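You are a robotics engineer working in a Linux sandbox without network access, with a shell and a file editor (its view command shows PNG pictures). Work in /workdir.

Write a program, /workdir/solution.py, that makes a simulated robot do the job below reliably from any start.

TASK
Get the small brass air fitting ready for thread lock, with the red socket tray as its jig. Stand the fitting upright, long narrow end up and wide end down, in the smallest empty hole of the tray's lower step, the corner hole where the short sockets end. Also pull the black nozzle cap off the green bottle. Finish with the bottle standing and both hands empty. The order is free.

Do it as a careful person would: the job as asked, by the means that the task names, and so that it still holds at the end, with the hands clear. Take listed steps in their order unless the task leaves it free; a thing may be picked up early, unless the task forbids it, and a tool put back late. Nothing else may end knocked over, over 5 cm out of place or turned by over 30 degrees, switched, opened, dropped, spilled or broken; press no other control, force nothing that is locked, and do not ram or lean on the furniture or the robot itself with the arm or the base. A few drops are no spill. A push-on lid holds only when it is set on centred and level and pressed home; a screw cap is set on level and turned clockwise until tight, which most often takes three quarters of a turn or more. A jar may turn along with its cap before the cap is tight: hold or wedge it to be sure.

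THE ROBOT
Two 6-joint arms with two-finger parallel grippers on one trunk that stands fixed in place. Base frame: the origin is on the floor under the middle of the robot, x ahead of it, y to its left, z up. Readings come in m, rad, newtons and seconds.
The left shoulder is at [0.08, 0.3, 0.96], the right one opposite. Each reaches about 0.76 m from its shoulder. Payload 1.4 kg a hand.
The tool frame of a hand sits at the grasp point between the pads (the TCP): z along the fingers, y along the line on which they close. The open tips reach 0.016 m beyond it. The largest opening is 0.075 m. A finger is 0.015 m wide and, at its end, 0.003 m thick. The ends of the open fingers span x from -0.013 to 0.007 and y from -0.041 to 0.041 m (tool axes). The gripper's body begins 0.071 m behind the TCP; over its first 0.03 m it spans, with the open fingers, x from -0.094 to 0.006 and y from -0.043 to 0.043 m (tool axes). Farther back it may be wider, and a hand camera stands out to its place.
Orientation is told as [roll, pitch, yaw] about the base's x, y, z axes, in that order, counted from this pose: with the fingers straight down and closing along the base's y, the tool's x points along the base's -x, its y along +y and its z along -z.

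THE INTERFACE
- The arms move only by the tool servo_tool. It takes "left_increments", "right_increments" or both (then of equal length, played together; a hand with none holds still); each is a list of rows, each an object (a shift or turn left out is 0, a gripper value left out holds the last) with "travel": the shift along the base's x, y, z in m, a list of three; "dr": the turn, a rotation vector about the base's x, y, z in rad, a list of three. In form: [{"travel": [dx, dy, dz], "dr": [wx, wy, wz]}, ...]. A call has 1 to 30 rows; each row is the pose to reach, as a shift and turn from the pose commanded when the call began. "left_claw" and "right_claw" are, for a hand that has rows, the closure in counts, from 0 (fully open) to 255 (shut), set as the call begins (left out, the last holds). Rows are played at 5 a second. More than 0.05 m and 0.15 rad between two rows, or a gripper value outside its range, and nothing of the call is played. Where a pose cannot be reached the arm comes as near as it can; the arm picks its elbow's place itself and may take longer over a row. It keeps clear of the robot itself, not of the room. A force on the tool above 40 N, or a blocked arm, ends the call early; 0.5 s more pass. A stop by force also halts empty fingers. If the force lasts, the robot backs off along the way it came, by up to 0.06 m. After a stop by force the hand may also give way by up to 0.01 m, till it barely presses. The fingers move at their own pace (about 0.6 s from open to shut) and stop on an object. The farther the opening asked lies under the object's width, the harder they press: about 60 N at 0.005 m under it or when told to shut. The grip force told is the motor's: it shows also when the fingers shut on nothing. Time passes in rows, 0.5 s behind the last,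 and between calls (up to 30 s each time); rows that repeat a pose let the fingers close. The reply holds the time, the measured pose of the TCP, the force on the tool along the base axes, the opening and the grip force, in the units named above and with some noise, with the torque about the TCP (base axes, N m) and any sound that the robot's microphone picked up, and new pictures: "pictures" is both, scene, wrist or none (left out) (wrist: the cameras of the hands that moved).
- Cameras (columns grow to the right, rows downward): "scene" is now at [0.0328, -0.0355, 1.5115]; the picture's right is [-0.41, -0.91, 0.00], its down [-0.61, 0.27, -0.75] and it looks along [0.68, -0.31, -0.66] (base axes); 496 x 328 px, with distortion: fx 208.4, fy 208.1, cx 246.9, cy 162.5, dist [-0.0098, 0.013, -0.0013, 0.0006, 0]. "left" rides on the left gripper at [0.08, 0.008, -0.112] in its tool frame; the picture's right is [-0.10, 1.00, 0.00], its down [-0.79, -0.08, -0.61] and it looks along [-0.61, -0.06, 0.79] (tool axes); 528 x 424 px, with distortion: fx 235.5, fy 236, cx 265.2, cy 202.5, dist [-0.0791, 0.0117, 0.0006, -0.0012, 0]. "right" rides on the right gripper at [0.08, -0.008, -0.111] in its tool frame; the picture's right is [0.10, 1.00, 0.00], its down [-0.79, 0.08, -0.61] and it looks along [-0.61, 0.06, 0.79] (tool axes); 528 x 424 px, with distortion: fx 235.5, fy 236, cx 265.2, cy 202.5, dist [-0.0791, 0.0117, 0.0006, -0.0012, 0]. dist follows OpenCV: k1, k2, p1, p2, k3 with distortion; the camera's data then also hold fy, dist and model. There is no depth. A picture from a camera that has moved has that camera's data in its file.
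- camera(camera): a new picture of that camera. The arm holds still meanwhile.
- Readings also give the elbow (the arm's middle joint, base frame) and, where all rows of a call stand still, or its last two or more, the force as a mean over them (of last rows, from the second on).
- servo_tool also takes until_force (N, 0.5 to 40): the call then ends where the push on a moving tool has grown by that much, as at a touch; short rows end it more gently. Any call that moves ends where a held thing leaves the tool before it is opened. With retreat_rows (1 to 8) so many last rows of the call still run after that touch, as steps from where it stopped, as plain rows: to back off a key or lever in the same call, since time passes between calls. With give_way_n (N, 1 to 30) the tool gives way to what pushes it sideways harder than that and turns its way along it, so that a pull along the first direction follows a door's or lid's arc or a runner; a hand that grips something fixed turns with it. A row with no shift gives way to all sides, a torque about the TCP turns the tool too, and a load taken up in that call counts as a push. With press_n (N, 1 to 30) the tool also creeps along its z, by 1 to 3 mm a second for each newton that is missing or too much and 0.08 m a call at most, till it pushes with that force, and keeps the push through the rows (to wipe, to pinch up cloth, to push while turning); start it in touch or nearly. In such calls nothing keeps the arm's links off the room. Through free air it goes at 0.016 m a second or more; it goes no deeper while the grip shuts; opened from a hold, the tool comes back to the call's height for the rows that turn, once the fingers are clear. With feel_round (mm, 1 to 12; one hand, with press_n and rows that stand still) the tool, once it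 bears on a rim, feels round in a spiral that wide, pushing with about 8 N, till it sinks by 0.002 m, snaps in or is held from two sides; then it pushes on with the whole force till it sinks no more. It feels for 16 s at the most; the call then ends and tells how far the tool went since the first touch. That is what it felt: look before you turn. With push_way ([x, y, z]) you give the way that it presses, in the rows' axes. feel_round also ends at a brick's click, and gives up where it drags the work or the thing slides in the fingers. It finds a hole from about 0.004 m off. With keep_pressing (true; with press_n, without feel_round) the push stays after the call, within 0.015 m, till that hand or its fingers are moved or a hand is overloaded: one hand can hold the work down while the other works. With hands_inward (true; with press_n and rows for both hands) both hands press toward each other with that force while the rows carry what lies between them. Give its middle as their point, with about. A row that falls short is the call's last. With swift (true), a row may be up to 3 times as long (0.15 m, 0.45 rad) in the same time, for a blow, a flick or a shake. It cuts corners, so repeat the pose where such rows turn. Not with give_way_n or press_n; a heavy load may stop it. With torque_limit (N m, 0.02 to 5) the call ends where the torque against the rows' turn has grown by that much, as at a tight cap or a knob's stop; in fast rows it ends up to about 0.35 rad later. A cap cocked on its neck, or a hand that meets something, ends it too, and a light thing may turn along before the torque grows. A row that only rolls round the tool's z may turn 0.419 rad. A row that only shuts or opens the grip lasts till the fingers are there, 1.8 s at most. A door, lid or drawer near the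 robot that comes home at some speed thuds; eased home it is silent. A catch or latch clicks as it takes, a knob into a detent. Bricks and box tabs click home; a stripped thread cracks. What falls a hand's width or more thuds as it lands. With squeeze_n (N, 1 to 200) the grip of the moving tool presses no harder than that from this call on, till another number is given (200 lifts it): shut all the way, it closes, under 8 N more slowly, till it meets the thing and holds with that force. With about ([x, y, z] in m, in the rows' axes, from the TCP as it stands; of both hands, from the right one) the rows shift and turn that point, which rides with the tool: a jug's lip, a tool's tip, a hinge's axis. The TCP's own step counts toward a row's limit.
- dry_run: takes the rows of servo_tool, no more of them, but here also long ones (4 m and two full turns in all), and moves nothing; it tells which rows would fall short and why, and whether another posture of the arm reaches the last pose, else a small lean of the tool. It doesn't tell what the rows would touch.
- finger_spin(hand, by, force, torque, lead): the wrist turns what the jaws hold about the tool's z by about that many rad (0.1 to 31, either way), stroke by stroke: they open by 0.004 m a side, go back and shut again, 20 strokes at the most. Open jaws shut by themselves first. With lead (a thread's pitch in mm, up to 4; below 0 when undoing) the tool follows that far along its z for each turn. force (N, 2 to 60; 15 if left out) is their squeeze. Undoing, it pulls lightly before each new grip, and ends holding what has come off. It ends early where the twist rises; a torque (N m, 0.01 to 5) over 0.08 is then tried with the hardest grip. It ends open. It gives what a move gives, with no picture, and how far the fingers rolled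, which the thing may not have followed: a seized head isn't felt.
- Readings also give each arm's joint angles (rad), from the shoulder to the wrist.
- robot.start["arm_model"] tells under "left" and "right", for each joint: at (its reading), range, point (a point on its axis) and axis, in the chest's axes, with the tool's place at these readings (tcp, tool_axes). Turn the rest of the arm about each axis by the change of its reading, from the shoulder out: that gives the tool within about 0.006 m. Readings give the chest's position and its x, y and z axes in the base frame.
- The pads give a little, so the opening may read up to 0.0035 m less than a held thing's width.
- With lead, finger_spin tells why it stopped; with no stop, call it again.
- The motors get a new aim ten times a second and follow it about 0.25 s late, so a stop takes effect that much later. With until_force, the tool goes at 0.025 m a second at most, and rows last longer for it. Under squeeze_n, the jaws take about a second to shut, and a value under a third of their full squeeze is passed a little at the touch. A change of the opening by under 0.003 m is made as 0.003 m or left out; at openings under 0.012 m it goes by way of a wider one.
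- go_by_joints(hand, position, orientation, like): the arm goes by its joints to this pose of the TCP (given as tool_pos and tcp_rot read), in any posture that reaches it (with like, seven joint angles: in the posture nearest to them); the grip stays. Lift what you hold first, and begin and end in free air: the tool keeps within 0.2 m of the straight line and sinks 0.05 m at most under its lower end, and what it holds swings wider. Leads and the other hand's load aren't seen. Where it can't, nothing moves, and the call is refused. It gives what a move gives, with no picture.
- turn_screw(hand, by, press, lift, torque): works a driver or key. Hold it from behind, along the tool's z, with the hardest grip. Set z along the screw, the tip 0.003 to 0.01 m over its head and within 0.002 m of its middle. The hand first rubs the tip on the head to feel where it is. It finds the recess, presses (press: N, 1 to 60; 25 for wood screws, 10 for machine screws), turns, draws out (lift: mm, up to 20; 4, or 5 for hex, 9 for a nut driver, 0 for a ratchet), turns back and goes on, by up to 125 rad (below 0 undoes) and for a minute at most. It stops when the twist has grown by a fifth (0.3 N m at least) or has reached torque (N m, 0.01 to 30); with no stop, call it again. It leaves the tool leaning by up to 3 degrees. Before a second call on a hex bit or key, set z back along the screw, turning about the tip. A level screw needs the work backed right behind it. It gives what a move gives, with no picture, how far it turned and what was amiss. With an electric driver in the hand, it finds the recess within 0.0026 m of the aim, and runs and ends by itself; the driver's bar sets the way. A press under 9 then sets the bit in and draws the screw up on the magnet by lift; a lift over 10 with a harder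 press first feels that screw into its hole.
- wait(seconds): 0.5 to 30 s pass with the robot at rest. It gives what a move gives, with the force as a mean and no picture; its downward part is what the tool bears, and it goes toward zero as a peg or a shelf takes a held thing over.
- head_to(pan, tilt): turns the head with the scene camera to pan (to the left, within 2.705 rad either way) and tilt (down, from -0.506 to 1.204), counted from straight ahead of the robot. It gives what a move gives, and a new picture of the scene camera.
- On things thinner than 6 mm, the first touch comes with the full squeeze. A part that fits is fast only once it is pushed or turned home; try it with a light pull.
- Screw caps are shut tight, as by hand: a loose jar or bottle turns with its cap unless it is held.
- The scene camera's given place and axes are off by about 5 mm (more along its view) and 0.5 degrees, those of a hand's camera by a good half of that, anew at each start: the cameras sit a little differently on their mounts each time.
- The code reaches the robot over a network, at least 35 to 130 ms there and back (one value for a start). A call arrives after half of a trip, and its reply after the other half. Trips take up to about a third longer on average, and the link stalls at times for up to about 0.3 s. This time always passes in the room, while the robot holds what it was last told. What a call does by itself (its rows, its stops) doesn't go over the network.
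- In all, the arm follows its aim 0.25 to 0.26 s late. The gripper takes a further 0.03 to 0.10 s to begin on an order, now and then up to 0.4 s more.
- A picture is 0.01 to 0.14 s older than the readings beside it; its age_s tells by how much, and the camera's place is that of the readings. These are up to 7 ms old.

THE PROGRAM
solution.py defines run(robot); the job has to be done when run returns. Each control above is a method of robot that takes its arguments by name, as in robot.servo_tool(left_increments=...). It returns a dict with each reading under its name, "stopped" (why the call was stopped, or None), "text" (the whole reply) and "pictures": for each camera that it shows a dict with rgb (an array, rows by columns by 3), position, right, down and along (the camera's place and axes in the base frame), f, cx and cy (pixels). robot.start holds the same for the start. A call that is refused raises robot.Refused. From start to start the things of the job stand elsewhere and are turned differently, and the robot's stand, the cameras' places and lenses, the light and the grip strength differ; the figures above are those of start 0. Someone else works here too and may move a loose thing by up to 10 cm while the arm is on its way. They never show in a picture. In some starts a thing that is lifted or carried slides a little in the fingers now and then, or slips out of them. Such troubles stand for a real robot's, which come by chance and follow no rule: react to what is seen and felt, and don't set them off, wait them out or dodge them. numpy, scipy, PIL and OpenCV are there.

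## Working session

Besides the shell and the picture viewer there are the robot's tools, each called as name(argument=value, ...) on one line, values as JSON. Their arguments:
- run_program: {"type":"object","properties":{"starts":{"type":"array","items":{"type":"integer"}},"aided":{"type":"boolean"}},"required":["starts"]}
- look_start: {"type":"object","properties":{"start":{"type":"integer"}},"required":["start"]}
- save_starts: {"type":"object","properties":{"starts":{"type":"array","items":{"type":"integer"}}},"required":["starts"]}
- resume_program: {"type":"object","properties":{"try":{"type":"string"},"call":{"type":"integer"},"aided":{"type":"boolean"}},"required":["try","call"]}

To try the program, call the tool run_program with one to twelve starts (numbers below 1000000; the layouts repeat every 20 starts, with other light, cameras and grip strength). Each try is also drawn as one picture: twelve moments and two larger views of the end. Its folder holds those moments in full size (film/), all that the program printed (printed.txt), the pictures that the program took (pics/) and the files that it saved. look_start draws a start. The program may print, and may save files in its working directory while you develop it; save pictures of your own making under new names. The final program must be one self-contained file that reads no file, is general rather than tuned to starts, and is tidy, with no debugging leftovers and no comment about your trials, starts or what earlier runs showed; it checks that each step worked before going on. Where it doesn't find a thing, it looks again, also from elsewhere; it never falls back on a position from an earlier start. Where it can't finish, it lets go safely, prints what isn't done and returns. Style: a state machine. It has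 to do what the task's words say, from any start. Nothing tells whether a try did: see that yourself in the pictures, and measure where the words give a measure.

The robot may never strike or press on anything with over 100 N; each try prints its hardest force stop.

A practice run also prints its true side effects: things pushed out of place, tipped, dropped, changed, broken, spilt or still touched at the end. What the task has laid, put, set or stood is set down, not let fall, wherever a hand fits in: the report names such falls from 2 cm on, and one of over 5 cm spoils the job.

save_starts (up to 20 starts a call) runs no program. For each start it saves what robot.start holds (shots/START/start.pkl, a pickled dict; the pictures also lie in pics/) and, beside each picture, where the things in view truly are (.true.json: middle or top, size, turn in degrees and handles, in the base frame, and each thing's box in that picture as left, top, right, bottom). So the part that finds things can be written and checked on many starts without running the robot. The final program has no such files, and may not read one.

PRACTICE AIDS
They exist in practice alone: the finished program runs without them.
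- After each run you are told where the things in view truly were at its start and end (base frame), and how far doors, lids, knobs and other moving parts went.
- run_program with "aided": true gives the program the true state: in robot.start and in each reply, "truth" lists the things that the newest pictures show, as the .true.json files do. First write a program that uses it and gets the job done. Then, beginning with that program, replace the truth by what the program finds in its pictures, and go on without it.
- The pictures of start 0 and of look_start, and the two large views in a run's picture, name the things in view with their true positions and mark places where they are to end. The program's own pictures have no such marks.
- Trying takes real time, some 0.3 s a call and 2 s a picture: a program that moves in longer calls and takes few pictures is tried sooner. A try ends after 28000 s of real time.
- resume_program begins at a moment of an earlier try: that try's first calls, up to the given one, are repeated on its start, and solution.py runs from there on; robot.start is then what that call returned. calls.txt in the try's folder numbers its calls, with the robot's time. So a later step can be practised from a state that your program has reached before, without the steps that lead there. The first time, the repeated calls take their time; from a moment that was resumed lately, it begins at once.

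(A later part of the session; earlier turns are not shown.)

run_program(starts=[0,1,2,3,4,5,7,8,9,10,11,14], aided=true)

```text
start 0: the program ran to its end; ended at 218 s after 162 calls; force stops 0; side effects: none; picture: runs/015_start0/film.png
truly, at the start (base frame, m): red tray front row 1/4 hole top [0.637, -0.176, 0.904], turned -105.0 degrees; thread lock bottle middle [0.52, 0.086, 0.975], turned 80.0 degrees; nozzle cap middle [0.52, 0.086, 1.039], turned 80.0 degrees; short socket middle [0.643, -0.156, 0.917], turned -111.0 degrees; short socket middle [0.649, -0.136, 0.917], turned -131.0 degrees; short socket middle [0.654, -0.116, 0.917], turned -107.0 degrees; short socket middle [0.66, -0.095, 0.917], turned -139.0 degrees; short socket middle [0.668, -0.074, 0.918], turned -35.0 degrees; large drive adapter middle [0.743, -0.224, 0.922], turned -62.0 degrees; short socket middle [0.675, -0.05, 0.918], turned -109.0 degrees
truly, at the end (base frame, m): red tray front row 1/4 hole top [0.637, -0.176, 0.904], turned -105.0 degrees; thread lock bottle middle [0.517, 0.088, 0.975], turned 80.0 degrees; grease brush middle [0.491, 0.672, 0.903], turned -82.0 degrees; tester hex middle [0.503, -0.788, 0.95], turned to 0.0 degrees (shut 0.0, open 60.0); red peak pointer middle [0.548, -0.767, 0.946], turned to 0.0 degrees (shut 0.0, open 62.0); hand ratchet middle [0.6, 0.718, 0.91], turned -90.0 degrees; nozzle cap middle [0.582, 0.217, 0.925], turned 126.0 degrees
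truly, parts that move: tester hex turns from 0 (shut) to 60 (open) degrees: 0 at the start, 0 to 0 on the way, 0 at the end; red peak pointer turns from 0 (shut) to 62 (open) degrees: 0 at the start, 0 to 0 on the way, 0 at the end
FINDf REACf GRIPf CARRf CHECf FINDf REACf GRIPf CARRf INSEf RELEf CHECf FINDb LOOKb PLANh HOLDb NIP_c PULLc SET_d RELEb CHECb | Done.

start 1: the program ran to its end; ended at 250 s after 185 calls; force stops 0; side effects: none; picture: runs/015_start1/film.png
truly, at the start (base frame, m): brass air fitting middle [0.503, -0.213, 0.913], turned 67.0 degrees; red tray front row 1/4 hole top [0.637, -0.076, 0.904], turned -105.0 degrees; thread lock bottle middle [0.446, 0.231, 0.975], turned 88.0 degrees; nozzle cap middle [0.446, 0.231, 1.039], turned 88.0 degrees; short socket middle [0.643, -0.056, 0.917], turned -111.0 degrees; short socket middle [0.649, -0.036, 0.917], turned -131.0 degrees; short socket middle [0.691, 0.104, 0.918], turned -103.0 degrees; short socket middle [0.683, 0.076, 0.918], turned -105.0 degrees; tester hex middle [0.503, -0.688, 0.95], turned to 0.0 degrees (shut 0.0, open 60.0); red peak pointer middle [0.548, -0.667, 0.946], turned to 0.0 degrees (shut 0.0, open 62.0); short socket middle [0.675, 0.05, 0.918], turned -109.0 degrees; short socket middle [0.654, -0.016, 0.917], turned -107.0 degrees
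truly, at the end (base frame, m): red tray front row 1/4 hole top [0.637, -0.076, 0.904], turned -105.0 degrees; thread lock bottle middle [0.441, 0.232, 0.975], turned 88.0 degrees; tester hex middle [0.503, -0.688, 0.95], turned to 0.0 degrees (shut 0.0, open 60.0); red peak pointer middle [0.548, -0.667, 0.946], turned to 0.0 degrees (shut 0.0, open 62.0); grease brush middle [0.491, 0.772, 0.903], turned -82.0 degrees; nozzle cap middle [0.587, 0.343, 0.925], turned 140.0 degrees
truly, parts that move: tester hex turns from 0 (shut) to 60 (open) degrees: 0 at the start, 0 to 0 on the way, 0 at the end; red peak pointer turns from 0 (shut) to 62 (open) degrees: 0 at the start, 0 to 0 on the way, 0 at the end; universal joint head turns from -28 (shut) to 28 (open) degrees: 13 at the start, 13 to 13 on the way, 13 at the end
FINDf REACf GRIPf CARRf CHECf FINDf REACf GRIPf CARRf INSEf RELEf CHECf FINDb LOOKb PLANh HOLDb NIP_c PULLc SET_d RELEb CHECb | Done.

start 2: the program ran to its end; ended at 233 s after 180 calls; force stops 0; side effects: none; picture: runs/015_start2/film.png
truly, at the start (base frame, m): brass air fitting middle [0.506, -0.372, 0.913], turned 156.0 degrees; red tray front row 1/4 hole top [0.637, -0.176, 0.904], turned -105.0 degrees; thread lock bottle middle [0.516, 0.02, 0.975], turned 1.0 degrees; tester hex middle [0.503, -0.788, 0.95], turned to 0.0 degrees (shut 0.0, open 60.0); red peak pointer middle [0.548, -0.767, 0.946], turned to 0.0 degrees (shut 0.0, open 62.0); nozzle cap middle [0.516, 0.02, 1.039], turned 1.0 degrees
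truly, at the end (base frame, m): red tray front row 1/4 hole top [0.637, -0.176, 0.904], turned -105.0 degrees; thread lock bottle middle [0.515, 0.021, 0.975], turned 0.0 degrees; grease brush middle [0.491, 0.672, 0.903], turned -82.0 degrees; tester hex middle [0.503, -0.788, 0.95], turned to 0.0 degrees (shut 0.0, open 60.0); red peak pointer middle [0.548, -0.767, 0.946], turned to 0.0 degrees (shut 0.0, open 62.0); hand ratchet middle [0.6, 0.718, 0.91], turned -90.0 degrees
truly, parts that move: tester hex turns from 0 (shut) to 60 (open) degrees: 0 at the start, 0 to 0 on the way, 0 at the end; red peak pointer turns from 0 (shut) to 62 (open) degrees: 0 at the start, 0 to 0 on the way, 0 at the end
FINDf REACf GRIPf CARRf CHECf FINDf REACf FINDf REACf GRIPf CARRf INSEf RELEf CHECf FINDb LOOKb PLANh HOLDb NIP_c PULLc SET_d RELEb CHECb | Done.

start 3: the program ran to its end; ended at 188 s after 144 calls; force stops 0; side effects: none; picture: runs/015_start3/film.png
truly, at the start (base frame, m): brass air fitting middle [0.531, -0.161, 0.913], turned 10.0 degrees; red tray front row 1/4 hole top [0.587, -0.126, 0.904], turned -105.0 degrees; thread lock bottle middle [0.452, 0.001, 0.975], turned -93.0 degrees; nozzle cap middle [0.452, 0.001, 1.039], turned -93.0 degrees; tester hex middle [0.453, -0.738, 0.95], turned to 0.0 degrees (shut 0.0, open 60.0); red peak pointer middle [0.498, -0.717, 0.946], turned to 0.0 degrees (shut 0.0, open 62.0); short socket middle [0.641, 0.054, 0.918], turned -103.0 degrees; short socket middle [0.633, 0.026, 0.918], turned -105.0 degrees; deep socket middle [0.719, 0.17, 0.935], turned 45.0 degrees; deep socket middle [0.714, 0.15, 0.935], turned 15.0 degrees; deep socket middle [0.708, 0.129, 0.935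], turned 95.0 degrees
truly, at the end (base frame, m): brass air fitting middle [0.586, -0.127, 0.917], turned -3.0 degrees; red tray front row 1/4 hole top [0.587, -0.126, 0.904], turned -105.0 degrees; thread lock bottle middle [0.447, 0.002, 0.975], turned -101.0 degrees; tester hex middle [0.453, -0.738, 0.95], turned to 0.0 degrees (shut 0.0, open 60.0); grease brush middle [0.441, 0.722, 0.903], turned -82.0 degrees; red peak pointer middle [0.498, -0.717, 0.946], turned to 0.0 degrees (shut 0.0, open 62.0); hand ratchet middle [0.55, 0.768, 0.91], turned -90.0 degrees; battery pack middle [0.68, 0.649, 0.921], turned 97.0 degrees
truly, parts that move: tester hex turns from 0 (shut) to 60 (open) degrees: 0 at the start, 0 to 0 on the way, 0 at the end; red peak pointer turns from 0 (shut) to 62 (open) degrees: 0 at the start, 0 to 0 on the way, 0 at the end
FINDf REACf GRIPf CARRf INSEf RELEf CHECf FINDb LOOKb PLANh HOLDb NIP_c PULLc SET_d RELEb CHECb | Done.

start 4: the program ran to its end; ended at 193 s after 138 calls; force stops 0; side effects: none; picture: runs/015_start4/film.png
truly, at the start (base frame, m): brass air fitting middle [0.531, -0.05, 0.913], turned -43.0 degrees; red tray front row 1/4 hole top [0.587, 0.024, 0.904], turned -105.0 degrees; thread lock bottle middle [0.37, 0.197, 0.975], turned 8.0 degrees; nozzle cap middle [0.37, 0.197, 1.039], turned 8.0 degrees; short socket middle [0.641, 0.204, 0.918], turned -103.0 degrees; short socket middle [0.633, 0.176, 0.918], turned -105.0 degrees; short socket middle [0.625, 0.15, 0.918], turned -109.0 degrees; short socket middle [0.618, 0.126, 0.918], turned -35.0 degrees; short socket middle [0.61, 0.105, 0.917], turned -139.0 degrees; short socket middle [0.604, 0.084, 0.917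], turned -107.0 degrees; socket tray middle [0.654, 0.182, 0.919], turned -105.0 degrees; short socket middle [0.599, 0.064, 0.917], turned -131.0 degrees; deep socket middle [0.678, 0.185, 0.935], turned -113.0 degrees; short socket middle [0.593, 0.044, 0.917], turned -111.0 degrees; deep socket middle [0.669, 0.158, 0.935], turned -85.0 degrees; deep socket middle [0.686, 0.212, 0.935], turned -83.0 degrees
truly, at the end (base frame, m): brass air fitting middle [0.587, 0.022, 0.917], turned -65.0 degrees; red tray front row 1/4 hole top [0.587, 0.024, 0.904], turned -105.0 degrees; thread lock bottle middle [0.367, 0.2, 0.975], turned 8.0 degrees; tester hex middle [0.453, -0.588, 0.95], turned to 0.0 degrees (shut 0.0, open 60.0); red peak pointer middle [0.498, -0.567, 0.946], turned to 0.0 degrees (shut 0.0, open 62.0); nozzle cap middle [0.504, 0.31, 0.925], turned 48.0 degrees
truly, parts that move: tester hex turns from 0 (shut) to 60 (open) degrees: 0 at the start, 0 to 0 on the way, 0 at the end; red peak pointer turns from 0 (shut) to 62 (open) degrees: 0 at the start, 0 to 0 on the way, 0 at the end
FINDf REACf FINDf REACf GRIPf CARRf INSEf RELEf CHECf FINDb LOOKb PLANh HOLDb NIP_c PULLc SET_d RELEb CHECb | Done.

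start 5: the program ran to its end; ended at 269 s after 219 calls; force stops 0; side effects: none; picture: runs/015_start5/film.png
truly, at the start (base frame, m): brass air fitting middle [0.548, -0.369, 0.913], turned 136.0 degrees; red tray front row 1/4 hole top [0.637, -0.176, 0.904], turned -105.0 degrees; thread lock bottle middle [0.46, 0.087, 0.975], turned 161.0 degrees; nozzle cap middle [0.46, 0.087, 1.039], turned 161.0 degrees; tester hex middle [0.503, -0.788, 0.95], turned to 0.0 degrees (shut 0.0, open 60.0); red peak pointer middle [0.548, -0.767, 0.946], turned to 0.0 degrees (shut 0.0, open 62.0); grease brush middle [0.491, 0.672, 0.903], turned -82.0 degrees
truly, at the end (base frame, m): brass air fitting middle [0.637, -0.174, 0.917], turned 158.0 degrees; red tray front row 1/4 hole top [0.637, -0.176, 0.904], turned -105.0 degrees; thread lock bottle middle [0.459, 0.088, 0.975], turned 161.0 degrees; grease brush middle [0.491, 0.672, 0.903], turned -82.0 degrees; tester hex middle [0.503, -0.788, 0.95], turned to 0.0 degrees (shut 0.0, open 60.0); red peak pointer middle [0.548, -0.767, 0.946], turned to 0.0 degrees (shut 0.0, open 62.0); hand ratchet middle [0.6, 0.718, 0.91], turned -90.0 degrees
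truly, parts that move: tester hex turns from 0 (shut) to 60 (open) degrees: 0 at the start, 0 to 0 on the way, 0 at the end; red peak pointer turns from 0 (shut) to 62 (open) degrees: 0 at the start, 0 to 0 on the way, 0 at the end
FINDf REACf GRIPf CARRf PUT_b FINDf REACf GRIPf CARRf INSEf RELEf CHECf FINDb LOOKb PLANh HOLDb NIP_c PULLc SET_d RELEb CHECb | Done.

start 7: the program ran to its end; ended at 291 s after 236 calls; force stops 0; side effects: none; picture: runs/015_start7/film.png
truly, at the start (base frame, m): brass air fitting middle [0.537, -0.047, 0.913], turned -104.0 degrees; red tray front row 1/4 hole top [0.587, 0.024, 0.904], turned -105.0 degrees; thread lock bottle middle [0.524, 0.161, 0.975], turned -89.0 degrees; nozzle cap middle [0.524, 0.161, 1.039], turned -89.0 degrees; short socket middle [0.641, 0.204, 0.918], turned -103.0 degrees; short socket middle [0.633, 0.176, 0.918], turned -105.0 degrees; short socket middle [0.625, 0.15, 0.918], turned -109.0 degrees; short socket middle [0.618, 0.126, 0.918], turned -35.0 degrees; short socket middle [0.61, 0.105, 0.917], turned -139.0 degrees; short socket middle [0.604, 0.084, 0.917], turned -107.0 degrees; socket tray middle [0.654, 0.182, 0.919], turned -105.0 degrees; short socket middle [0.599, 0.064, 0.917], turned -131.0 degrees; deep socket middle [0.678, 0.185, 0.935], turned -113.0 degrees; deep socket middle [0.669, 0.158, 0.935], turned -85.0 degrees; deep socket middle [0.686, 0.212, 0.935], turned -83.0 degrees; short socket middle [0.593, 0.044, 0.917], turned -111.0 degrees
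truly, at the end (base frame, m): brass air fitting middle [0.589, 0.023, 0.917], turned -108.0 degrees; red tray front row 1/4 hole top [0.588, 0.024, 0.904], turned -105.0 degrees; thread lock bottle middle [0.52, 0.162, 0.975], turned -95.0 degrees; tester hex middle [0.453, -0.588, 0.95], turned to 0.0 degrees (shut 0.0, open 60.0); red peak pointer middle [0.498, -0.567, 0.946], turned to 0.0 degrees (shut 0.0, open 62.0); nozzle cap middle [0.5, 0.314, 0.925], turned -43.0 degrees
truly, parts that move: tester hex turns from 0 (shut) to 60 (open) degrees: 0 at the start, 0 to 0 on the way, 0 at the end; red peak pointer turns from 0 (shut) to 62 (open) degrees: 0 at the start, 0 to 0 on the way, 0 at the end
FINDf REACf GRIPf CARRf INSEf RELEf CHECf FINDb LOOKb FINDb LOOKb PLANh HOLDb NIP_c PULLc SET_d RELEb CHECb | Done.

start 8: the program ran to its end; ended at 208 s after 144 calls; force stops 0; side effects: none; picture: runs/015_start8/film.png
truly, at the start (base frame, m): brass air fitting middle [0.579, -0.141, 0.913], turned 63.0 degrees; red tray front row 1/4 hole top [0.637, -0.126, 0.904], turned -105.0 degrees; thread lock bottle middle [0.498, 0.179, 0.975], turned 89.0 degrees; nozzle cap middle [0.498, 0.179, 1.039], turned 89.0 degrees; short socket middle [0.643, -0.106, 0.917], turned -111.0 degrees; short socket middle [0.649, -0.086, 0.917], turned -131.0 degrees; short socket middle [0.654, -0.066, 0.917], turned -107.0 degrees; short socket middle [0.66, -0.045, 0.917], turned -139.0 degrees
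truly, at the end (base frame, m): red tray front row 1/4 hole top [0.637, -0.126, 0.904], turned -105.0 degrees; thread lock bottle middle [0.494, 0.182, 0.975], turned 89.0 degrees; grease brush middle [0.491, 0.722, 0.903], turned -82.0 degrees; tester hex middle [0.503, -0.738, 0.95], turned to 0.0 degrees (shut 0.0, open 60.0); red peak pointer middle [0.548, -0.717, 0.946], turned to 0.0 degrees (shut 0.0, open 62.0); nozzle cap middle [0.59, 0.303, 0.925], turned 136.0 degrees; hand ratchet middle [0.6, 0.768, 0.91], turned -90.0 degrees
truly, parts that move: tester hex turns from 0 (shut) to 60 (open) degrees: 0 at the start, 0 to 0 on the way, 0 at the end; red peak pointer turns from 0 (shut) to 62 (open) degrees: 0 at the start, 0 to 0 on the way, 0 at the end
FINDf REACf GRIPf CARRf INSEf RELEf CHECf FINDb LOOKb PLANh HOLDb FINDb LOOKb PLANh HOLDb NIP_c PULLc SET_d RELEb CHECb | Done.

start 9: the program ran to its end; ended at 259 s after 218 calls; force stops 0; side effects: none; picture: runs/015_start9/film.png
truly, at the start (base frame, m): brass air fitting middle [0.531, -0.257, 0.913], turned 174.0 degrees; red tray front row 1/4 hole top [0.587, -0.176, 0.904], turned -105.0 degrees; thread lock bottle middle [0.491, 0.02, 0.975], turned 10.0 degrees; nozzle cap middle [0.491, 0.02, 1.039], turned 10.0 degrees; tester hex middle [0.453, -0.788, 0.95], turned to 0.0 degrees (shut 0.0, open 60.0); red peak pointer middle [0.498, -0.767, 0.946], turned to 0.0 degrees (shut 0.0, open 62.0); grease brush middle [0.441, 0.672, 0.903], turned -82.0 degrees
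truly, at the end (base frame, m): red tray front row 1/4 hole top [0.588, -0.176, 0.904], turned -105.0 degrees; thread lock bottle middle [0.49, 0.019, 0.975], turned 10.0 degrees; grease brush middle [0.441, 0.672, 0.903], turned -82.0 degrees; tester hex middle [0.453, -0.788, 0.95], turned to 0.0 degrees (shut 0.0, open 60.0); red peak pointer middle [0.498, -0.767, 0.946], turned to 0.0 degrees (shut 0.0, open 62.0); hand ratchet middle [0.55, 0.718, 0.91], turned -90.0 degrees; battery pack middle [0.68, 0.599, 0.921], turned 97.0 degrees
truly, parts that move: tester hex turns from 0 (shut) to 60 (open) degrees: 0 at the start, 0 to 0 on the way, 0 at the end; red peak pointer turns from 0 (shut) to 62 (open) degrees: 0 at the start, 0 to 0 on the way, 0 at the end; cordless ratchet trigger slides from 0 (shut) to 4 (open) mm: -0 at the start, -0 to -0 on the way, -0 at the end; hand ratchet drive square turns from 0 (shut) to 360 (open) degrees: -0 at the start, -0 to -0 on the way, -0 at the end
FINDf REACf GRIPf CARRf INSEf RELEf CHECf FINDb LOOKb PLANh HOLDb NIP_c PULLc CHECn RELEb CHECb | Done.

start 10: the program ran to its end; ended at 167 s after 122 calls; force stops 0; side effects: none; picture: runs/015_start10/film.png
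truly, at the start (base frame, m): brass air fitting middle [0.509, -0.212, 0.913], turned 173.0 degrees; red tray front row 1/4 hole top [0.587, -0.176, 0.904], turned -105.0 degrees; thread lock bottle middle [0.519, 0.108, 0.975], turned -169.0 degrees; nozzle cap middle [0.519, 0.108, 1.039], turned -169.0 degrees; tester hex middle [0.453, -0.788, 0.95], turned to 0.0 degrees (shut 0.0, open 60.0); red peak pointer middle [0.498, -0.767, 0.946], turned to 0.0 degrees (shut 0.0, open 62.0); grease brush middle [0.441, 0.672, 0.903], turned -82.0 degrees
truly, at the end (base frame, m): red tray front row 1/4 hole top [0.587, -0.176, 0.904], turned -105.0 degrees; thread lock bottle middle [0.519, 0.109, 0.975], turned -169.0 degrees; grease brush middle [0.441, 0.672, 0.903], turned -82.0 degrees; tester hex middle [0.453, -0.788, 0.95], turned to 0.0 degrees (shut 0.0, open 60.0); red peak pointer middle [0.498, -0.767, 0.946], turned to 0.0 degrees (shut 0.0, open 62.0); hand ratchet middle [0.55, 0.718, 0.91], turned -90.0 degrees; battery pack middle [0.68, 0.599, 0.921], turned 97.0 degrees; cordless ratchet trigger middle [0.68, 0.69, 0.946], slid to -0.0 (shut 0.0, open 0.004)
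truly, parts that move: tester hex turns from 0 (shut) to 60 (open) degrees: 0 at the start, 0 to 0 on the way, 0 at the end; red peak pointer turns from 0 (shut) to 62 (open) degrees: 0 at the start, 0 to 0 on the way, 0 at the end; cordless ratchet trigger slides from 0 (shut) to 4 (open) mm: -0 at the start, -0 to -0 on the way, -0 at the end
FINDf REACf GRIPf CARRf INSEf RELEf CHECf FINDb LOOKb PLANh HOLDb NIP_c PULLc SET_d CHECn RELEb CHECb | Done.

start 11: the program ran to its end; ended at 363 s after 266 calls; force stops 0; side effects: none; picture: runs/015_start11/film.png
truly, at the start (base frame, m): brass air fitting middle [0.536, -0.206, 0.913], turned 138.0 degrees; red tray front row 1/4 hole top [0.637, -0.076, 0.904], turned -105.0 degrees; thread lock bottle middle [0.497, 0.274, 0.975], turned -2.0 degrees; nozzle cap middle [0.497, 0.274, 1.039], turned -2.0 degrees; short socket middle [0.643, -0.056, 0.917], turned -111.0 degrees; short socket middle [0.691, 0.104, 0.918], turned -103.0 degrees; short socket middle [0.649, -0.036, 0.917], turned -131.0 degrees; short socket middle [0.683, 0.076, 0.918], turned -105.0 degrees; tester hex middle [0.503, -0.688, 0.95], turned to 0.0 degrees (shut 0.0, open 60.0); red peak pointer middle [0.548, -0.667, 0.946], turned to 0.0 degrees (shut 0.0, open 62.0); short socket middle [0.675, 0.05, 0.918], turned -109.0 degrees; short socket middle [0.654, -0.016, 0.917], turned -107.0 degrees
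truly, at the end (base frame, m): red tray front row 1/4 hole top [0.637, -0.076, 0.904], turned -105.0 degrees; thread lock bottle middle [0.512, 0.266, 0.975], turned -9.0 degrees; tester hex middle [0.503, -0.688, 0.95], turned to 0.0 degrees (shut 0.0, open 60.0); red peak pointer middle [0.548, -0.667, 0.946], turned to 0.0 degrees (shut 0.0, open 62.0); nozzle cap middle [0.612, 0.395, 0.925], turned 55.0 degrees
truly, parts that move: tester hex turns from 0 (shut) to 60 (open) degrees: 0 at the start, 0 to 0 on the way, 0 at the end; red peak pointer turns from 0 (shut) to 62 (open) degrees: 0 at the start, 0 to 0 on the way, 0 at the end
FINDf REACf GRIPf CARRf INSEf RELEf CHECf FINDb LOOKb PLANh HOLDb FINDb LOOKb PLANh HOLDb FETCb RELEb FINDb LOOKb PLANh HOLDb FETCb RELEb FINDb LOOKb PLANh HOLDb NIP_c PULLc SET_d RELEb CHECb | Done.

start 14: the program ran to its end; ended at 340 s after 249 calls; force stops 0; side effects: none; picture: runs/015_start14/film.png
truly, at the start (base frame, m): brass air fitting middle [0.49, -0.328, 0.913], turned -85.0 degrees; red tray front row 1/4 hole top [0.637, -0.176, 0.904], turned -105.0 degrees; thread lock bottle middle [0.539, 0.058, 0.975], turned 2.0 degrees; nozzle cap middle [0.539, 0.058, 1.039], turned 2.0 degrees; short socket middle [0.643, -0.156, 0.917], turned -111.0 degrees; short socket middle [0.649, -0.136, 0.917], turned -131.0 degrees; short socket middle [0.654, -0.116, 0.917], turned -107.0 degrees; short socket middle [0.66, -0.095, 0.917], turned -139.0 degrees; short socket middle [0.668, -0.074, 0.918], turned -35.0 degrees; large drive adapter middle [0.743, -0.224, 0.922], turned -62.0 degrees; short socket middle [0.675, -0.05, 0.918], turned -109.0 degrees
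truly, at the end (base frame, m): red tray front row 1/4 hole top [0.638, -0.176, 0.904], turned -105.0 degrees; thread lock bottle middle [0.534, 0.035, 0.975], turned 6.0 degrees; grease brush middle [0.491, 0.672, 0.903], turned -82.0 degrees; tester hex middle [0.503, -0.788, 0.95], turned to 0.0 degrees (shut 0.0, open 60.0); red peak pointer middle [0.548, -0.767, 0.946], turned to 0.0 degrees (shut 0.0, open 62.0); hand ratchet middle [0.6, 0.718, 0.91], turned -90.0 degrees
truly, parts that move: tester hex turns from 0 (shut) to 60 (open) degrees: 0 at the start, 0 to 0 on the way, 0 at the end; red peak pointer turns from 0 (shut) to 62 (open) degrees: 0 at the start, 0 to 0 on the way, 0 at the end
FINDf REACf GRIPf CARRf INSEf RELEf CHECf FINDb LOOKb PLANh HOLDb FETCb RELEb FINDb LOOKb PLANh HOLDb FETCb RELEb FINDb LOOKb PLANh HOLDb NIP_c PULLc SET_d RELEb CHECb | Done.
```

```bash
cd /workdir/dev; python3 summ.py 015 | cut -c1-260; sed -n '/CARRY_FITTING/,/FIND_BOTTLE/p' ../runs/015_start7/trace.txt | cut -c1-170
```

```text
0      38deg tries [3.2] err [ 1.6  0.6 -0.9] | fit [-1. -1. 13.] t0 bottle moved 4 cap z 0.925 t0 pop+13 True 1.0
1      46deg tries [2.5] err [ 0.2  0.8 -1.4] | fit [-1. -1. 13.] t0 bottle moved 5 cap z 0.925 t0 pop+11 True 1.0
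10     35deg tries [4.2] err [ 1.8  0.7 -0.9] | fit [-1. -1. 13.] t0 bottle moved 1 cap z 1.054 t20 pop+5 True 1.0 True 0.33
11     46deg tries [3.7] err [ 0.6  0.5 -0.1] | fit [-1.  1. 13.] t0 bottle moved 17 cap z 0.925 t0 pop+25 True 1.0
         !! 215 stopped in row 1 (right hand): the arm was blocked; the commanded pose is now the measured one []
14     39deg tries [2.5] err [ 1.4  0.8 -1.1] | fit [-2. -1. 13.] t0 bottle moved 24 cap z 0.925 t0 pop+15 True 1.0
2      40deg tries [3.9] err  | fit [ 0. -1. 13.] t0 bottle moved 1 cap z 0.925 t0 pop+3 True 1.0
3      35deg tries [4.4] err [ 0.6  0.6 -0.9] | fit [-1. -1. 13.] t0 bottle moved 5 cap z 0.925 t0 pop+13 True 1.0
4      49deg tries [3.3] err [0.9 0.4 0.5] | fit [ 0. -2. 13.] t0 bottle moved 4 cap z 0.925 t0 pop+12 True 1.0
5      40deg tries [3.1] err [ 0.7 -0.2 -0.7] | fit [ 0.  2. 13.] t0 bottle moved 1 cap z 0.925 t0 pop+12 True 1.0
7      49deg tries [12.8, 13.3, 13.7, 2.3] err [ 1.2  0.1 -1. ] [ 1.8  0.3 -1.1] [ 3.8 -0.2 -0.9] [ 3.5 -0.7 -1.1] | fit [ 1. -1. 13.] t0 bottle moved 4 cap z 0.925 t0 pop+13 True 0.95
8      41deg tries [4.5] err [ 1.2  1.1 -1.6] | fit [-1. -1. 13.] t0 bottle moved 5 cap z 0.925 t0 pop+12 True 1.0
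9      35deg tries [14.0, 13.2, 13.1, 14.0, 3.7] err [ 0.9  0.8 -0.3] [ 1.1 -0.2 -0.6] [ 1.5  0.3 -1. ] [ 1.9 -0.1 -1.5] [ 2.  -0.3 -0.8] | fit [-2. -1. 13.] t0 bottle moved 1 cap z 1.055 t15 pop+5 True 0.43 True 0.83
CARRY_FITTING call 35 t 43.6 cpu 4
  36 r tray ok n92 s0.79 u0.8 b0.4
  36 r fitting ok n40 s0.82 u0.9 b-0.6 est [-35.2  -4.1  44.2] tilt 0.5/0 err [-0.2  0.9  0.2] dyaw -4 inhand [-0.4  0.  11.4] w 9.0
INSERT_FITTING call 37 t 46.5 cpu 4
  38 r tray ok n133 s0.72 u3.2 b0.2
  38 r fitting ok n36 s0.69 u1.1 b0.1 est [-2.2  4.9 42.2] tilt 2.9/1 err [ 0.8 -0.1 -0.8] dyaw -3 inhand [ 0.  -0.1 11.7] w 9.0
  41 r tray ok n148 s0.79 u1.0 b0.2
  41 r fitting ok n33 s0.63 u0.8 b0.2 est [ 1.2  0.1 42. ] tilt 3.2/0 err [ 1.2  0.1 -1. ] dyaw -2 inhand [ 0.1 -0.2 11.7] w 9.0
  42-50 hoist to 4.0 from 28.5 got 12.8 drift [ 1.6 -1.4] lead 0.043
  51 r tray ok n103 s0.71 u2.6 b0.0
  52-63 hoist to 27.0 from 14.2 got 26.2 drift [-1.  -1.2] lead -0.022
  65 r tray ok n155 s0.76 u4.8 b0.3
  65 r fitting ok n40 s0.75 u1.2 b-0.3 est [ 0.7 -4.7 44. ] tilt 2.8/2 err [ 1.7  0.3 -1. ] dyaw -1 inhand [ 0.2 -0.2 11.9] w 9.0
  69 r tray ok n154 s0.73 u1.8 b0.3
  69 r fitting ok n36 s0.69 u1.1 b-0.2 est [ 2.8  0.3 44.9] tilt 2.9/2 err [ 1.8  0.3 -1.1] dyaw -1 inhand [ 0.1 -0.3 11.9] w 9.0
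  70-78 hoist to 4.0 from 31.4 got 13.3 drift [8.2 5. ] lead 0.038
  79 r tray ok n115 s0.71 u1.7 b0.0
  80-91 hoist to 27.0 from 14.0 got 29.3 drift [-6.4 -3.1] lead -0.013
  93 r tray ok n164 s0.79 u1.8 b0.2
  93 r fitting ok n37 s0.71 u2.2 b-0.3 est [ 0.3 -2.3 46.5] tilt 3.4/4 err [ 3.3 -0.3 -1.5] dyaw -17 inhand [-0.6 -0.8 11.4] w 8.7
  98 r tray ok n153 s0.77 u2.5 b0.3
  98 r fitting ok n33 s0.65 u0.9 b-0.1 est [-0.6  0.6 43.4] tilt 4.8/4 err [ 2.4 -0.4 -0.6] dyaw -16 inhand [-0.6 -0.7 11.4] w 8.7
  100 r tray ok n159 s0.79 u1.1 b0.3
  100 r fitting ok n33 s0.66 u0.7 b-0.0 est [-0.3  1.4 44.3] tilt 5.2/4 err [ 3.7 -0.6 -0.7] dyaw -16 inhand [-0.5 -0.6 11.5] w 8.7
  107 r tray ok n149 s0.76 u1.6 b0.2
  107 r fitting ok n36 s0.72 u0.7 b0.1 est [-1.2  1.8 41.1] tilt 5.8/4 err [ 3.8 -0.2 -0.9] dyaw -16 inhand [-0.5 -0.6 11.5] w 8.7
  108-115 hoist to 4.0 from 27.7 got 13.7 drift [2.2 1.5] lead 0.041
  116 r tray ok n102 s0.74 u2.1 b0.1
  117-127 hoist to 27.0 from 14.6 got 31.8 drift [-2.  -0.4] lead -0.017
  129 r tray ok n120 s0.73 u3.7 b0.2
  129 r fitting ok n34 s0.69 u0.7 b-0.3 est [-3.4  3.1 30.1] tilt 1.3/5 err [ 3.6 -0.9 -0.9] dyaw -16 inhand [-0.6 -0.5 11.7] w 8.7
  131-132 hoist to 24.5 from 18.7 got 25.4 drift [ 1.1 -0.8] lead -0.026
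  136 r tray ok n168 s0.79 u1.1 b0.2
  136 r fitting ok n38 s0.76 u0.7 b-0.1 est [ 4.8  1.1 40.9] tilt 1.2/4 err [ 2.8  0.1 -1.1] dyaw -16 inhand [-0.6 -0.5 11.8] w 8.7
  138 r tray ok n171 s0.80 u0.4 b0.2
  138 r fitting ok n38 s0.78 u0.3 b0.0 est [ 5.5  0.3 40.9] tilt 1.2/4 err [ 3.5 -0.7 -1.1] dyaw -16 inhand [-0.6 -0.5 11.8] w 8.7
  139-147 hoist to 4.0 from 27.4 got 2.3 drift [-1.1 -0.9] lead 0.019
  148 r tray ok n102 s0.76 u1.7 b0.1
RELEASE_FITTING call 149 t 158.0 cpu 7
CHECK_FITTING call 152 t 162.6 cpu 7
  154 r tray ok n145 s0.75 u2.2 b0.3
  154 r fitting ok n23 s0.82 u0.2 b-0.3 est [ 0.4 -0.6 17.4] tilt 0.3/0 err [-0.6  0.4  0.4] dyaw -28
FIND_BOTTLE call 155 t 165.6 cpu 7
```

```bash
cd /workdir/dev; sed -n '/INSERT_FITTING/,/FIND_BOTTLE/p' ../runs/015_start9/trace.txt | grep -v " tray " | cut -c1-150; cat mv.py; python3 mv.py 015_start9 right 34 62 "brass air fitting" | cut -c1-200
```

```text
INSERT_FITTING call 27 t 37.1 cpu 4
  28 r fitting ok n39 s0.91 u1.1 b0.0 est [-1.6  4.5 43.1] tilt 2.7/1 err [ 0.4  0.5 -0.9] dyaw 2 inhand [-0.6 -0.1  9.9] w 8.6
  31 r fitting ok n36 s0.84 u1.3 b0.4 est [ 1.9 -0.2 43.7] tilt 2.6/1 err [ 0.9  0.8 -0.3] dyaw 2 inhand [-0.4 -0.1 10. ] w 8.6
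  32-38 hoist to 4.0 from 30.2 got 14.0 drift [ 2.5 -0.7] lead 0.036
  40-49 hoist to 27.0 from 14.7 got 27.1 drift [-2.9 -1.2] lead -0.022
  51 r fitting ok n30 s0.71 u0.5 b-0.0 est [-0.1 -3.5 40. ] tilt 0.8/3 err [0.9 0.5 0. ] dyaw 7 inhand [-0.4 -0.2 10. ] w 8.6
  60 r fitting ok n23 s0.55 u0.6 b0.0 est [ 3.1  0.9 41.3] tilt 1.5/3 err [ 1.1  0.9 -0.7] dyaw 8 inhand [-0.3 -0.3 10. ] w 8.6
  63 r fitting ok n25 s0.60 u1.0 b0.1 est [ 3.2  0.7 41.6] tilt 2.1/3 err [ 1.2 -0.3 -0.4] dyaw 9 inhand [-0.3 -0.3 10. ] w 8.6
  66 r fitting ok n28 s0.65 u0.6 b0.2 est [ 3.1  0.8 41.4] tilt 2.6/3 err [ 1.1 -0.2 -0.6] dyaw 9 inhand [-0.2 -0.4 10. ] w 8.6
  69-76 hoist to 4.0 from 27.9 got 13.2 drift [ 0.6 -0.1] lead 0.042
  78-88 hoist to 27.0 from 14.2 got 28.2 drift [-0.2 -0. ] lead -0.017
  90 r fitting ok n26 s0.62 u0.5 b0.2 est [-0.2 -3.2 43.8] tilt 0.9/5 err [ 1.8 -0.2 -1.2] dyaw 10 inhand [-0.1 -0.5 10. ] w 8.6
  92 r fitting ok n29 s0.67 u0.4 b-0.0 est [-0.5  0.3 43. ] tilt 1.2/5 err [ 1.5  0.3 -1. ] dyaw 10 inhand [-0.1 -0.6  9.9] w 8.6
  93-99 hoist to 4.0 from 29.5 got 13.1 drift [0.3 0.2] lead 0.037
  101-109 hoist to 27.0 from 12.5 got 27.7 drift [ 0.1 -0.3] lead -0.020
  111 r fitting ok n27 s0.64 u0.6 b-0.3 est [-2.2 -0.7 39.5] tilt 0.2/6 err [ 1.8  0.3 -1.5] dyaw 10 inhand [-0.1 -0.6  9.9] w 8.6
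  117 r fitting ok n28 s0.67 u0.4 b0.3 est [ 4.9  0.9 40.5] tilt 1.8/5 err [ 1.9 -0.1 -1.5] dyaw 11 inhand [-0.1 -0.6  9.9] w 8.6
  118-125 hoist to 4.0 from 27.0 got 14.0 drift [ 1.  -0.3] lead 0.044
  127-137 hoist to 27.0 from 15.0 got 29.7 drift [-1.4 -0.2] lead -0.020
  139 r fitting ok n25 s0.60 u0.4 b-0.1 est [-1.1 -1.2 41.4] tilt 0.2/6 err [ 1.9 -0.2 -0.6] dyaw 11 inhand [-0.1 -0.7  9.8] w 8.6
  142 r fitting ok n21 s0.50 u0.5 b-0.1 est [-2.3 -0.6 41.8] tilt 0.1/6 err [ 1.7  0.4 -1.2] dyaw 12 inhand [-0.1 -0.8  9.8] w 8.6
  145 r fitting ok n26 s0.62 u0.3 b-0.1 est [-2.  -0.3 42.2] tilt 0.3/6 err [ 2.  -0.3 -0.8] dyaw 12 inhand [-0.1 -0.8  9.8] w 8.6
  146-152 hoist to 4.0 from 28.7 got 3.7 drift [2.1 0.9] lead 0.016
RELEASE_FITTING call 154 t 162.8 cpu 8
CHECK_FITTING call 157 t 167.3 cpu 8
  159 r fitting ok n24 s0.92 u0.6 b-0.0 est [ 1.3 -0.2 17.7] tilt 0.2/0 err [3.3 0.8 0.7] dyaw -1
FIND_BOTTLE call 160 t 170.5 cpu 8
from sh import *
# mv.py run side from to : per call motion
run,side,a,b=sys.argv[1],sys.argv[2],int(sys.argv[3]),int(sys.argv[4]); name=sys.argv[5] if len(sys.argv)>5 else 'brass air fitting'
LOG,SHOTS=load(run); st=LOG[0][2]; arm=Arm(st,side); arm.low[2]=0.05; cmd=read_pose(st,side); hole=None
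for i,(n,kw,r) in enumerate(LOG):
    h=truth(r,'red tray front row 1/4 hole')
    if h: hole=np.array(h['top'])-[0,0,0.004]
    if side+'_increments' not in kw: continue
    row=kw[side+'_increments'][-1]; cmd=Pose(cmd.origin+row['travel'],rotation(row.get('dr',[0,0,0]))@cmd.axes)
    rp=read_pose(r,side)
    if r.get('stopped') or any('out of reach' in k for k in r): cmd=rp
    q=np.array(r[side+'_joint angles'])[Arm.JOINTS]; qc,ok=arm.inverse(cmd,q); t=truth(r,name) if r.get('pictures') else None
    if a<=i<=b: print(i,len(kw[side+'_increments']),'mv',np.round(np.array(row['travel'])*1e3,1),'pos',np.round(rp.origin*1e3,1),'lead',np.round((cmd.origin-rp.origin)*1e3,1),np.round((qc-q)*1e3).astype(int),'q',q.round(2) if i in(a,b) or r.get('stopped') else '','F',r[side+'_wrist_force'],'w',r[side+'_opening'],(np.round((np.array(t['centre'])-hole)*1e3),t['tilt']) if t else '')
34 2 mv [-0.2 -0.  -4.9] pos [ 585.3 -180.7  946.2] lead [ 0.5 -2.3 -7.6] [-4 15 -1 -1 -1  2] q [0.26 0.73 1.03 0.82 1.7  0.09] F [-0.2, -0.2, 2.0] w 0.0086 
35 2 mv [-0.2 -0.1 -4.9] pos [ 585.6 -180.6  941.2] lead [-0.  -2.4 -7.5] [-6 13  1  1 -1  1] q  F [0.4, 0.3, 2.1] w 0.0086 
36 2 mv [-0.3 -0.1 -4.9] pos [ 587.4 -180.   941.1] lead [ -2.1  -3.1 -12.2] [-4 22 -1  9 -1  1] q  F [2.3, 1.1, 3.6] w 0.0086 
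37 2 mv [-0.3 -0.1 -4.8] pos [ 587.6 -179.9  940.8] lead [ -2.6  -3.3 -16.8] [-6 29  1  8 -1  1] q  F [-1.9, -0.1, 3.8] w 0.0086 
38 2 mv [-0.3 -0.1 -4.8] pos [ 587.7 -180.3  940.4] lead [ -3.   -3.  -21.2] [-4 36  5  6  1  2] q  F [-2.8, 0.9, 5.7] w 0.0086 
39 1 mv [0. 0. 0.] pos [ 587.7 -180.4  940.5] lead [ -3.   -2.9 -21.3] [-4 36  5  6  1  2] q  F [-3.5, 0.1, 3.8] w 0.0086 (array([ 4., -1., 29.]), 1)
40 2 mv [0.3 0.1 4.8] pos [ 587.7 -180.3  940.7] lead [ -2.7  -2.9 -16.7] [-4 27  7  4 -1  2] q  F [-4.4, -0.7, 1.9] w 0.0086 
41 2 mv [0.3 0.1 4.8] pos [ 587.8 -180.3  941.1] lead [ -2.5  -2.8 -12.2] [-4 20  5  6  1  1] q  F [6.0, 2.4, 5.2] w 0.0086 
42 2 mv [0.3 0.1 4.8] pos [ 587.9 -180.5  941.1] lead [-2.3 -2.5 -7.4] [-4 10  7  6 -1  2] q  F [-1.0, 0.7, 2.1] w 0.0086 
43 2 mv [0.2 0.1 4.9] pos [ 587.6 -179.8  941.5] lead [-1.8 -3.2 -2.9] [-6  1  5  6 -1  1] q  F [-0.5, -0.1, -0.4] w 0.0086 
44 2 mv [0.2 0.  4.9] pos [ 588.1 -180.8  941.8] lead [-2.2 -2.1  1.6] [-2 -7  5  6  1  2] q  F [10.7, 2.8, 2.8] w 0.0086 
45 2 mv [0.1 0.  4.9] pos [ 587.7 -180.4  941.8] lead [-1.6 -2.5  6.5] [ -4 -16   5   4   1   2] q  F [5.3, 1.8, 0.2] w 0.0086 
46 2 mv [0.1 0.  4.9] pos [ 586.4 -181.1  946. ] lead [-0.2 -1.8  7.1] [ -2 -13  -2   4   1   2] q  F [8.6, 2.8, 1.9] w 0.0086 
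47 2 mv [0.  0.  4.9] pos [ 585.5 -181.2  949.4] lead [ 0.7 -1.7  8.6] [ -4 -14  -3   2   1   2] q  F [6.7, 2.3, 0.8] w 0.0086 
48 2 mv [0.  0.  3.2] pos [ 585.  -181.4  949.1] lead [ 1.2 -1.5 12.1] [ -4 -22  -2  -1   1   2] q  F [1.4, 0.6, -2.1] w 0.0086 
49 2 mv [-0.  -0.   3.6] pos [ 584.5 -181.7  952.8] lead [ 1.7 -1.2 12. ] [ -2 -22  -3  -5   1   2] q  F [0.7, 0.4, -2.7] w 0.0086 
50 3 mv [ -3.4   3.9 -11.8] pos [ 582.2 -180.1  952.9] lead [0.6 1.1 0. ] [ 4  3 -6 -1  4 -3] q  F [-4.5, -1.6, -2.2] w 0.0086 
51 1 mv [0. 0. 0.] pos [ 582.2 -180.   953. ] lead [ 0.6  1.  -0.1] [ 4  3 -6 -1  4 -5] q  F [-3.9, -1.7, -2.8] w 0.0086 (array([-1., -4., 40.]), 3)
52 1 mv [3.  3.3 1.5] pos [ 583.5 -177.1  953.9] lead [2.3 1.4 0.5] [ 3  3 -4 -8  2 -3] q  F [-5.1, -0.8, -1.0] w 0.0086 
53 1 mv [1.8 0.7 0.8] pos [ 586.5 -176.3  955.2] lead [1.  1.3 0. ] [ 4  3 -4 -5  2  0] q  F [-0.7, -1.0, 0.2] w 0.0086 
54 1 mv [-0.9  0.  -0.4] pos [ 586.4 -176.2  955.2] lead [ 0.2  1.2 -0.3] [ 4  3 -4 -1  2  0] q  F [-0.4, -1.1, 0.5] w 0.0086 
55 1 mv [-0.8 -0.1 -0.4] pos [ 585.6 -175.5  954.6] lead [ 0.2  0.5 -0.1] [ 0  1 -4  3 -3  0] q  F [-2.5, -2.3, -1.8] w 0.0086 
56 1 mv [-0.1 -0.6 -0.1] pos [ 585.7 -175.5  954.7] lead [-0.  -0.1 -0.3] [-1  3 -4  4 -1  0] q  F [-2.0, -1.0, -0.9] w 0.0086 
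57 1 mv [-0.2 -0.7 -0.1] pos [ 586.  -176.3  954.9] lead [-0.5  0.  -0.6] [ 0  3 -6  6 -1  0] q  F [0.1, 0.1, -0.6] w 0.0086 
58 1 mv [-0.5  0.1 -0.2] pos [ 584.  -176.6  954.1] lead [ 1.   0.4 -0. ] [ 1  1 -4  0  0  0] q  F [-4.4, 0.2, -2.2] w 0.0086 
59 1 mv [1.3 0.4 0.6] pos [ 585.2 -176.1  954.2] lead [1.1 0.3 0.5] [-1  1 -4 -2 -1  0] q  F [-4.6, -2.2, -0.7] w 0.0086 
60 1 mv [0. 0. 0.] pos [ 585.2 -176.1  954.3] lead [1.1 0.3 0.4] [-1  1 -4 -2 -1  0] q  F [-3.4, -1.0, -0.6] w 0.0086 (array([ 2.,  0., 42.]), 3)
61 1 mv [ 0.3 -0.6  0.1] pos [ 585.2 -176.1  954.3] lead [ 1.5 -0.4  0.4] [-3  1 -4 -2 -1  0] q  F [-3.2, -1.3, -0.7] w 0.0086 
62 1 mv [ 0.3 -0.6  0.1] pos [ 585.3 -176.9  954.8] lead [ 1.7 -0.2  0. ] [-2  1 -4 -3 -1  0] q [0.28 0.72 1.02 0.82 1.74 0.08] F [-1.3, -0.7, -1.5] w 0.0086 
```

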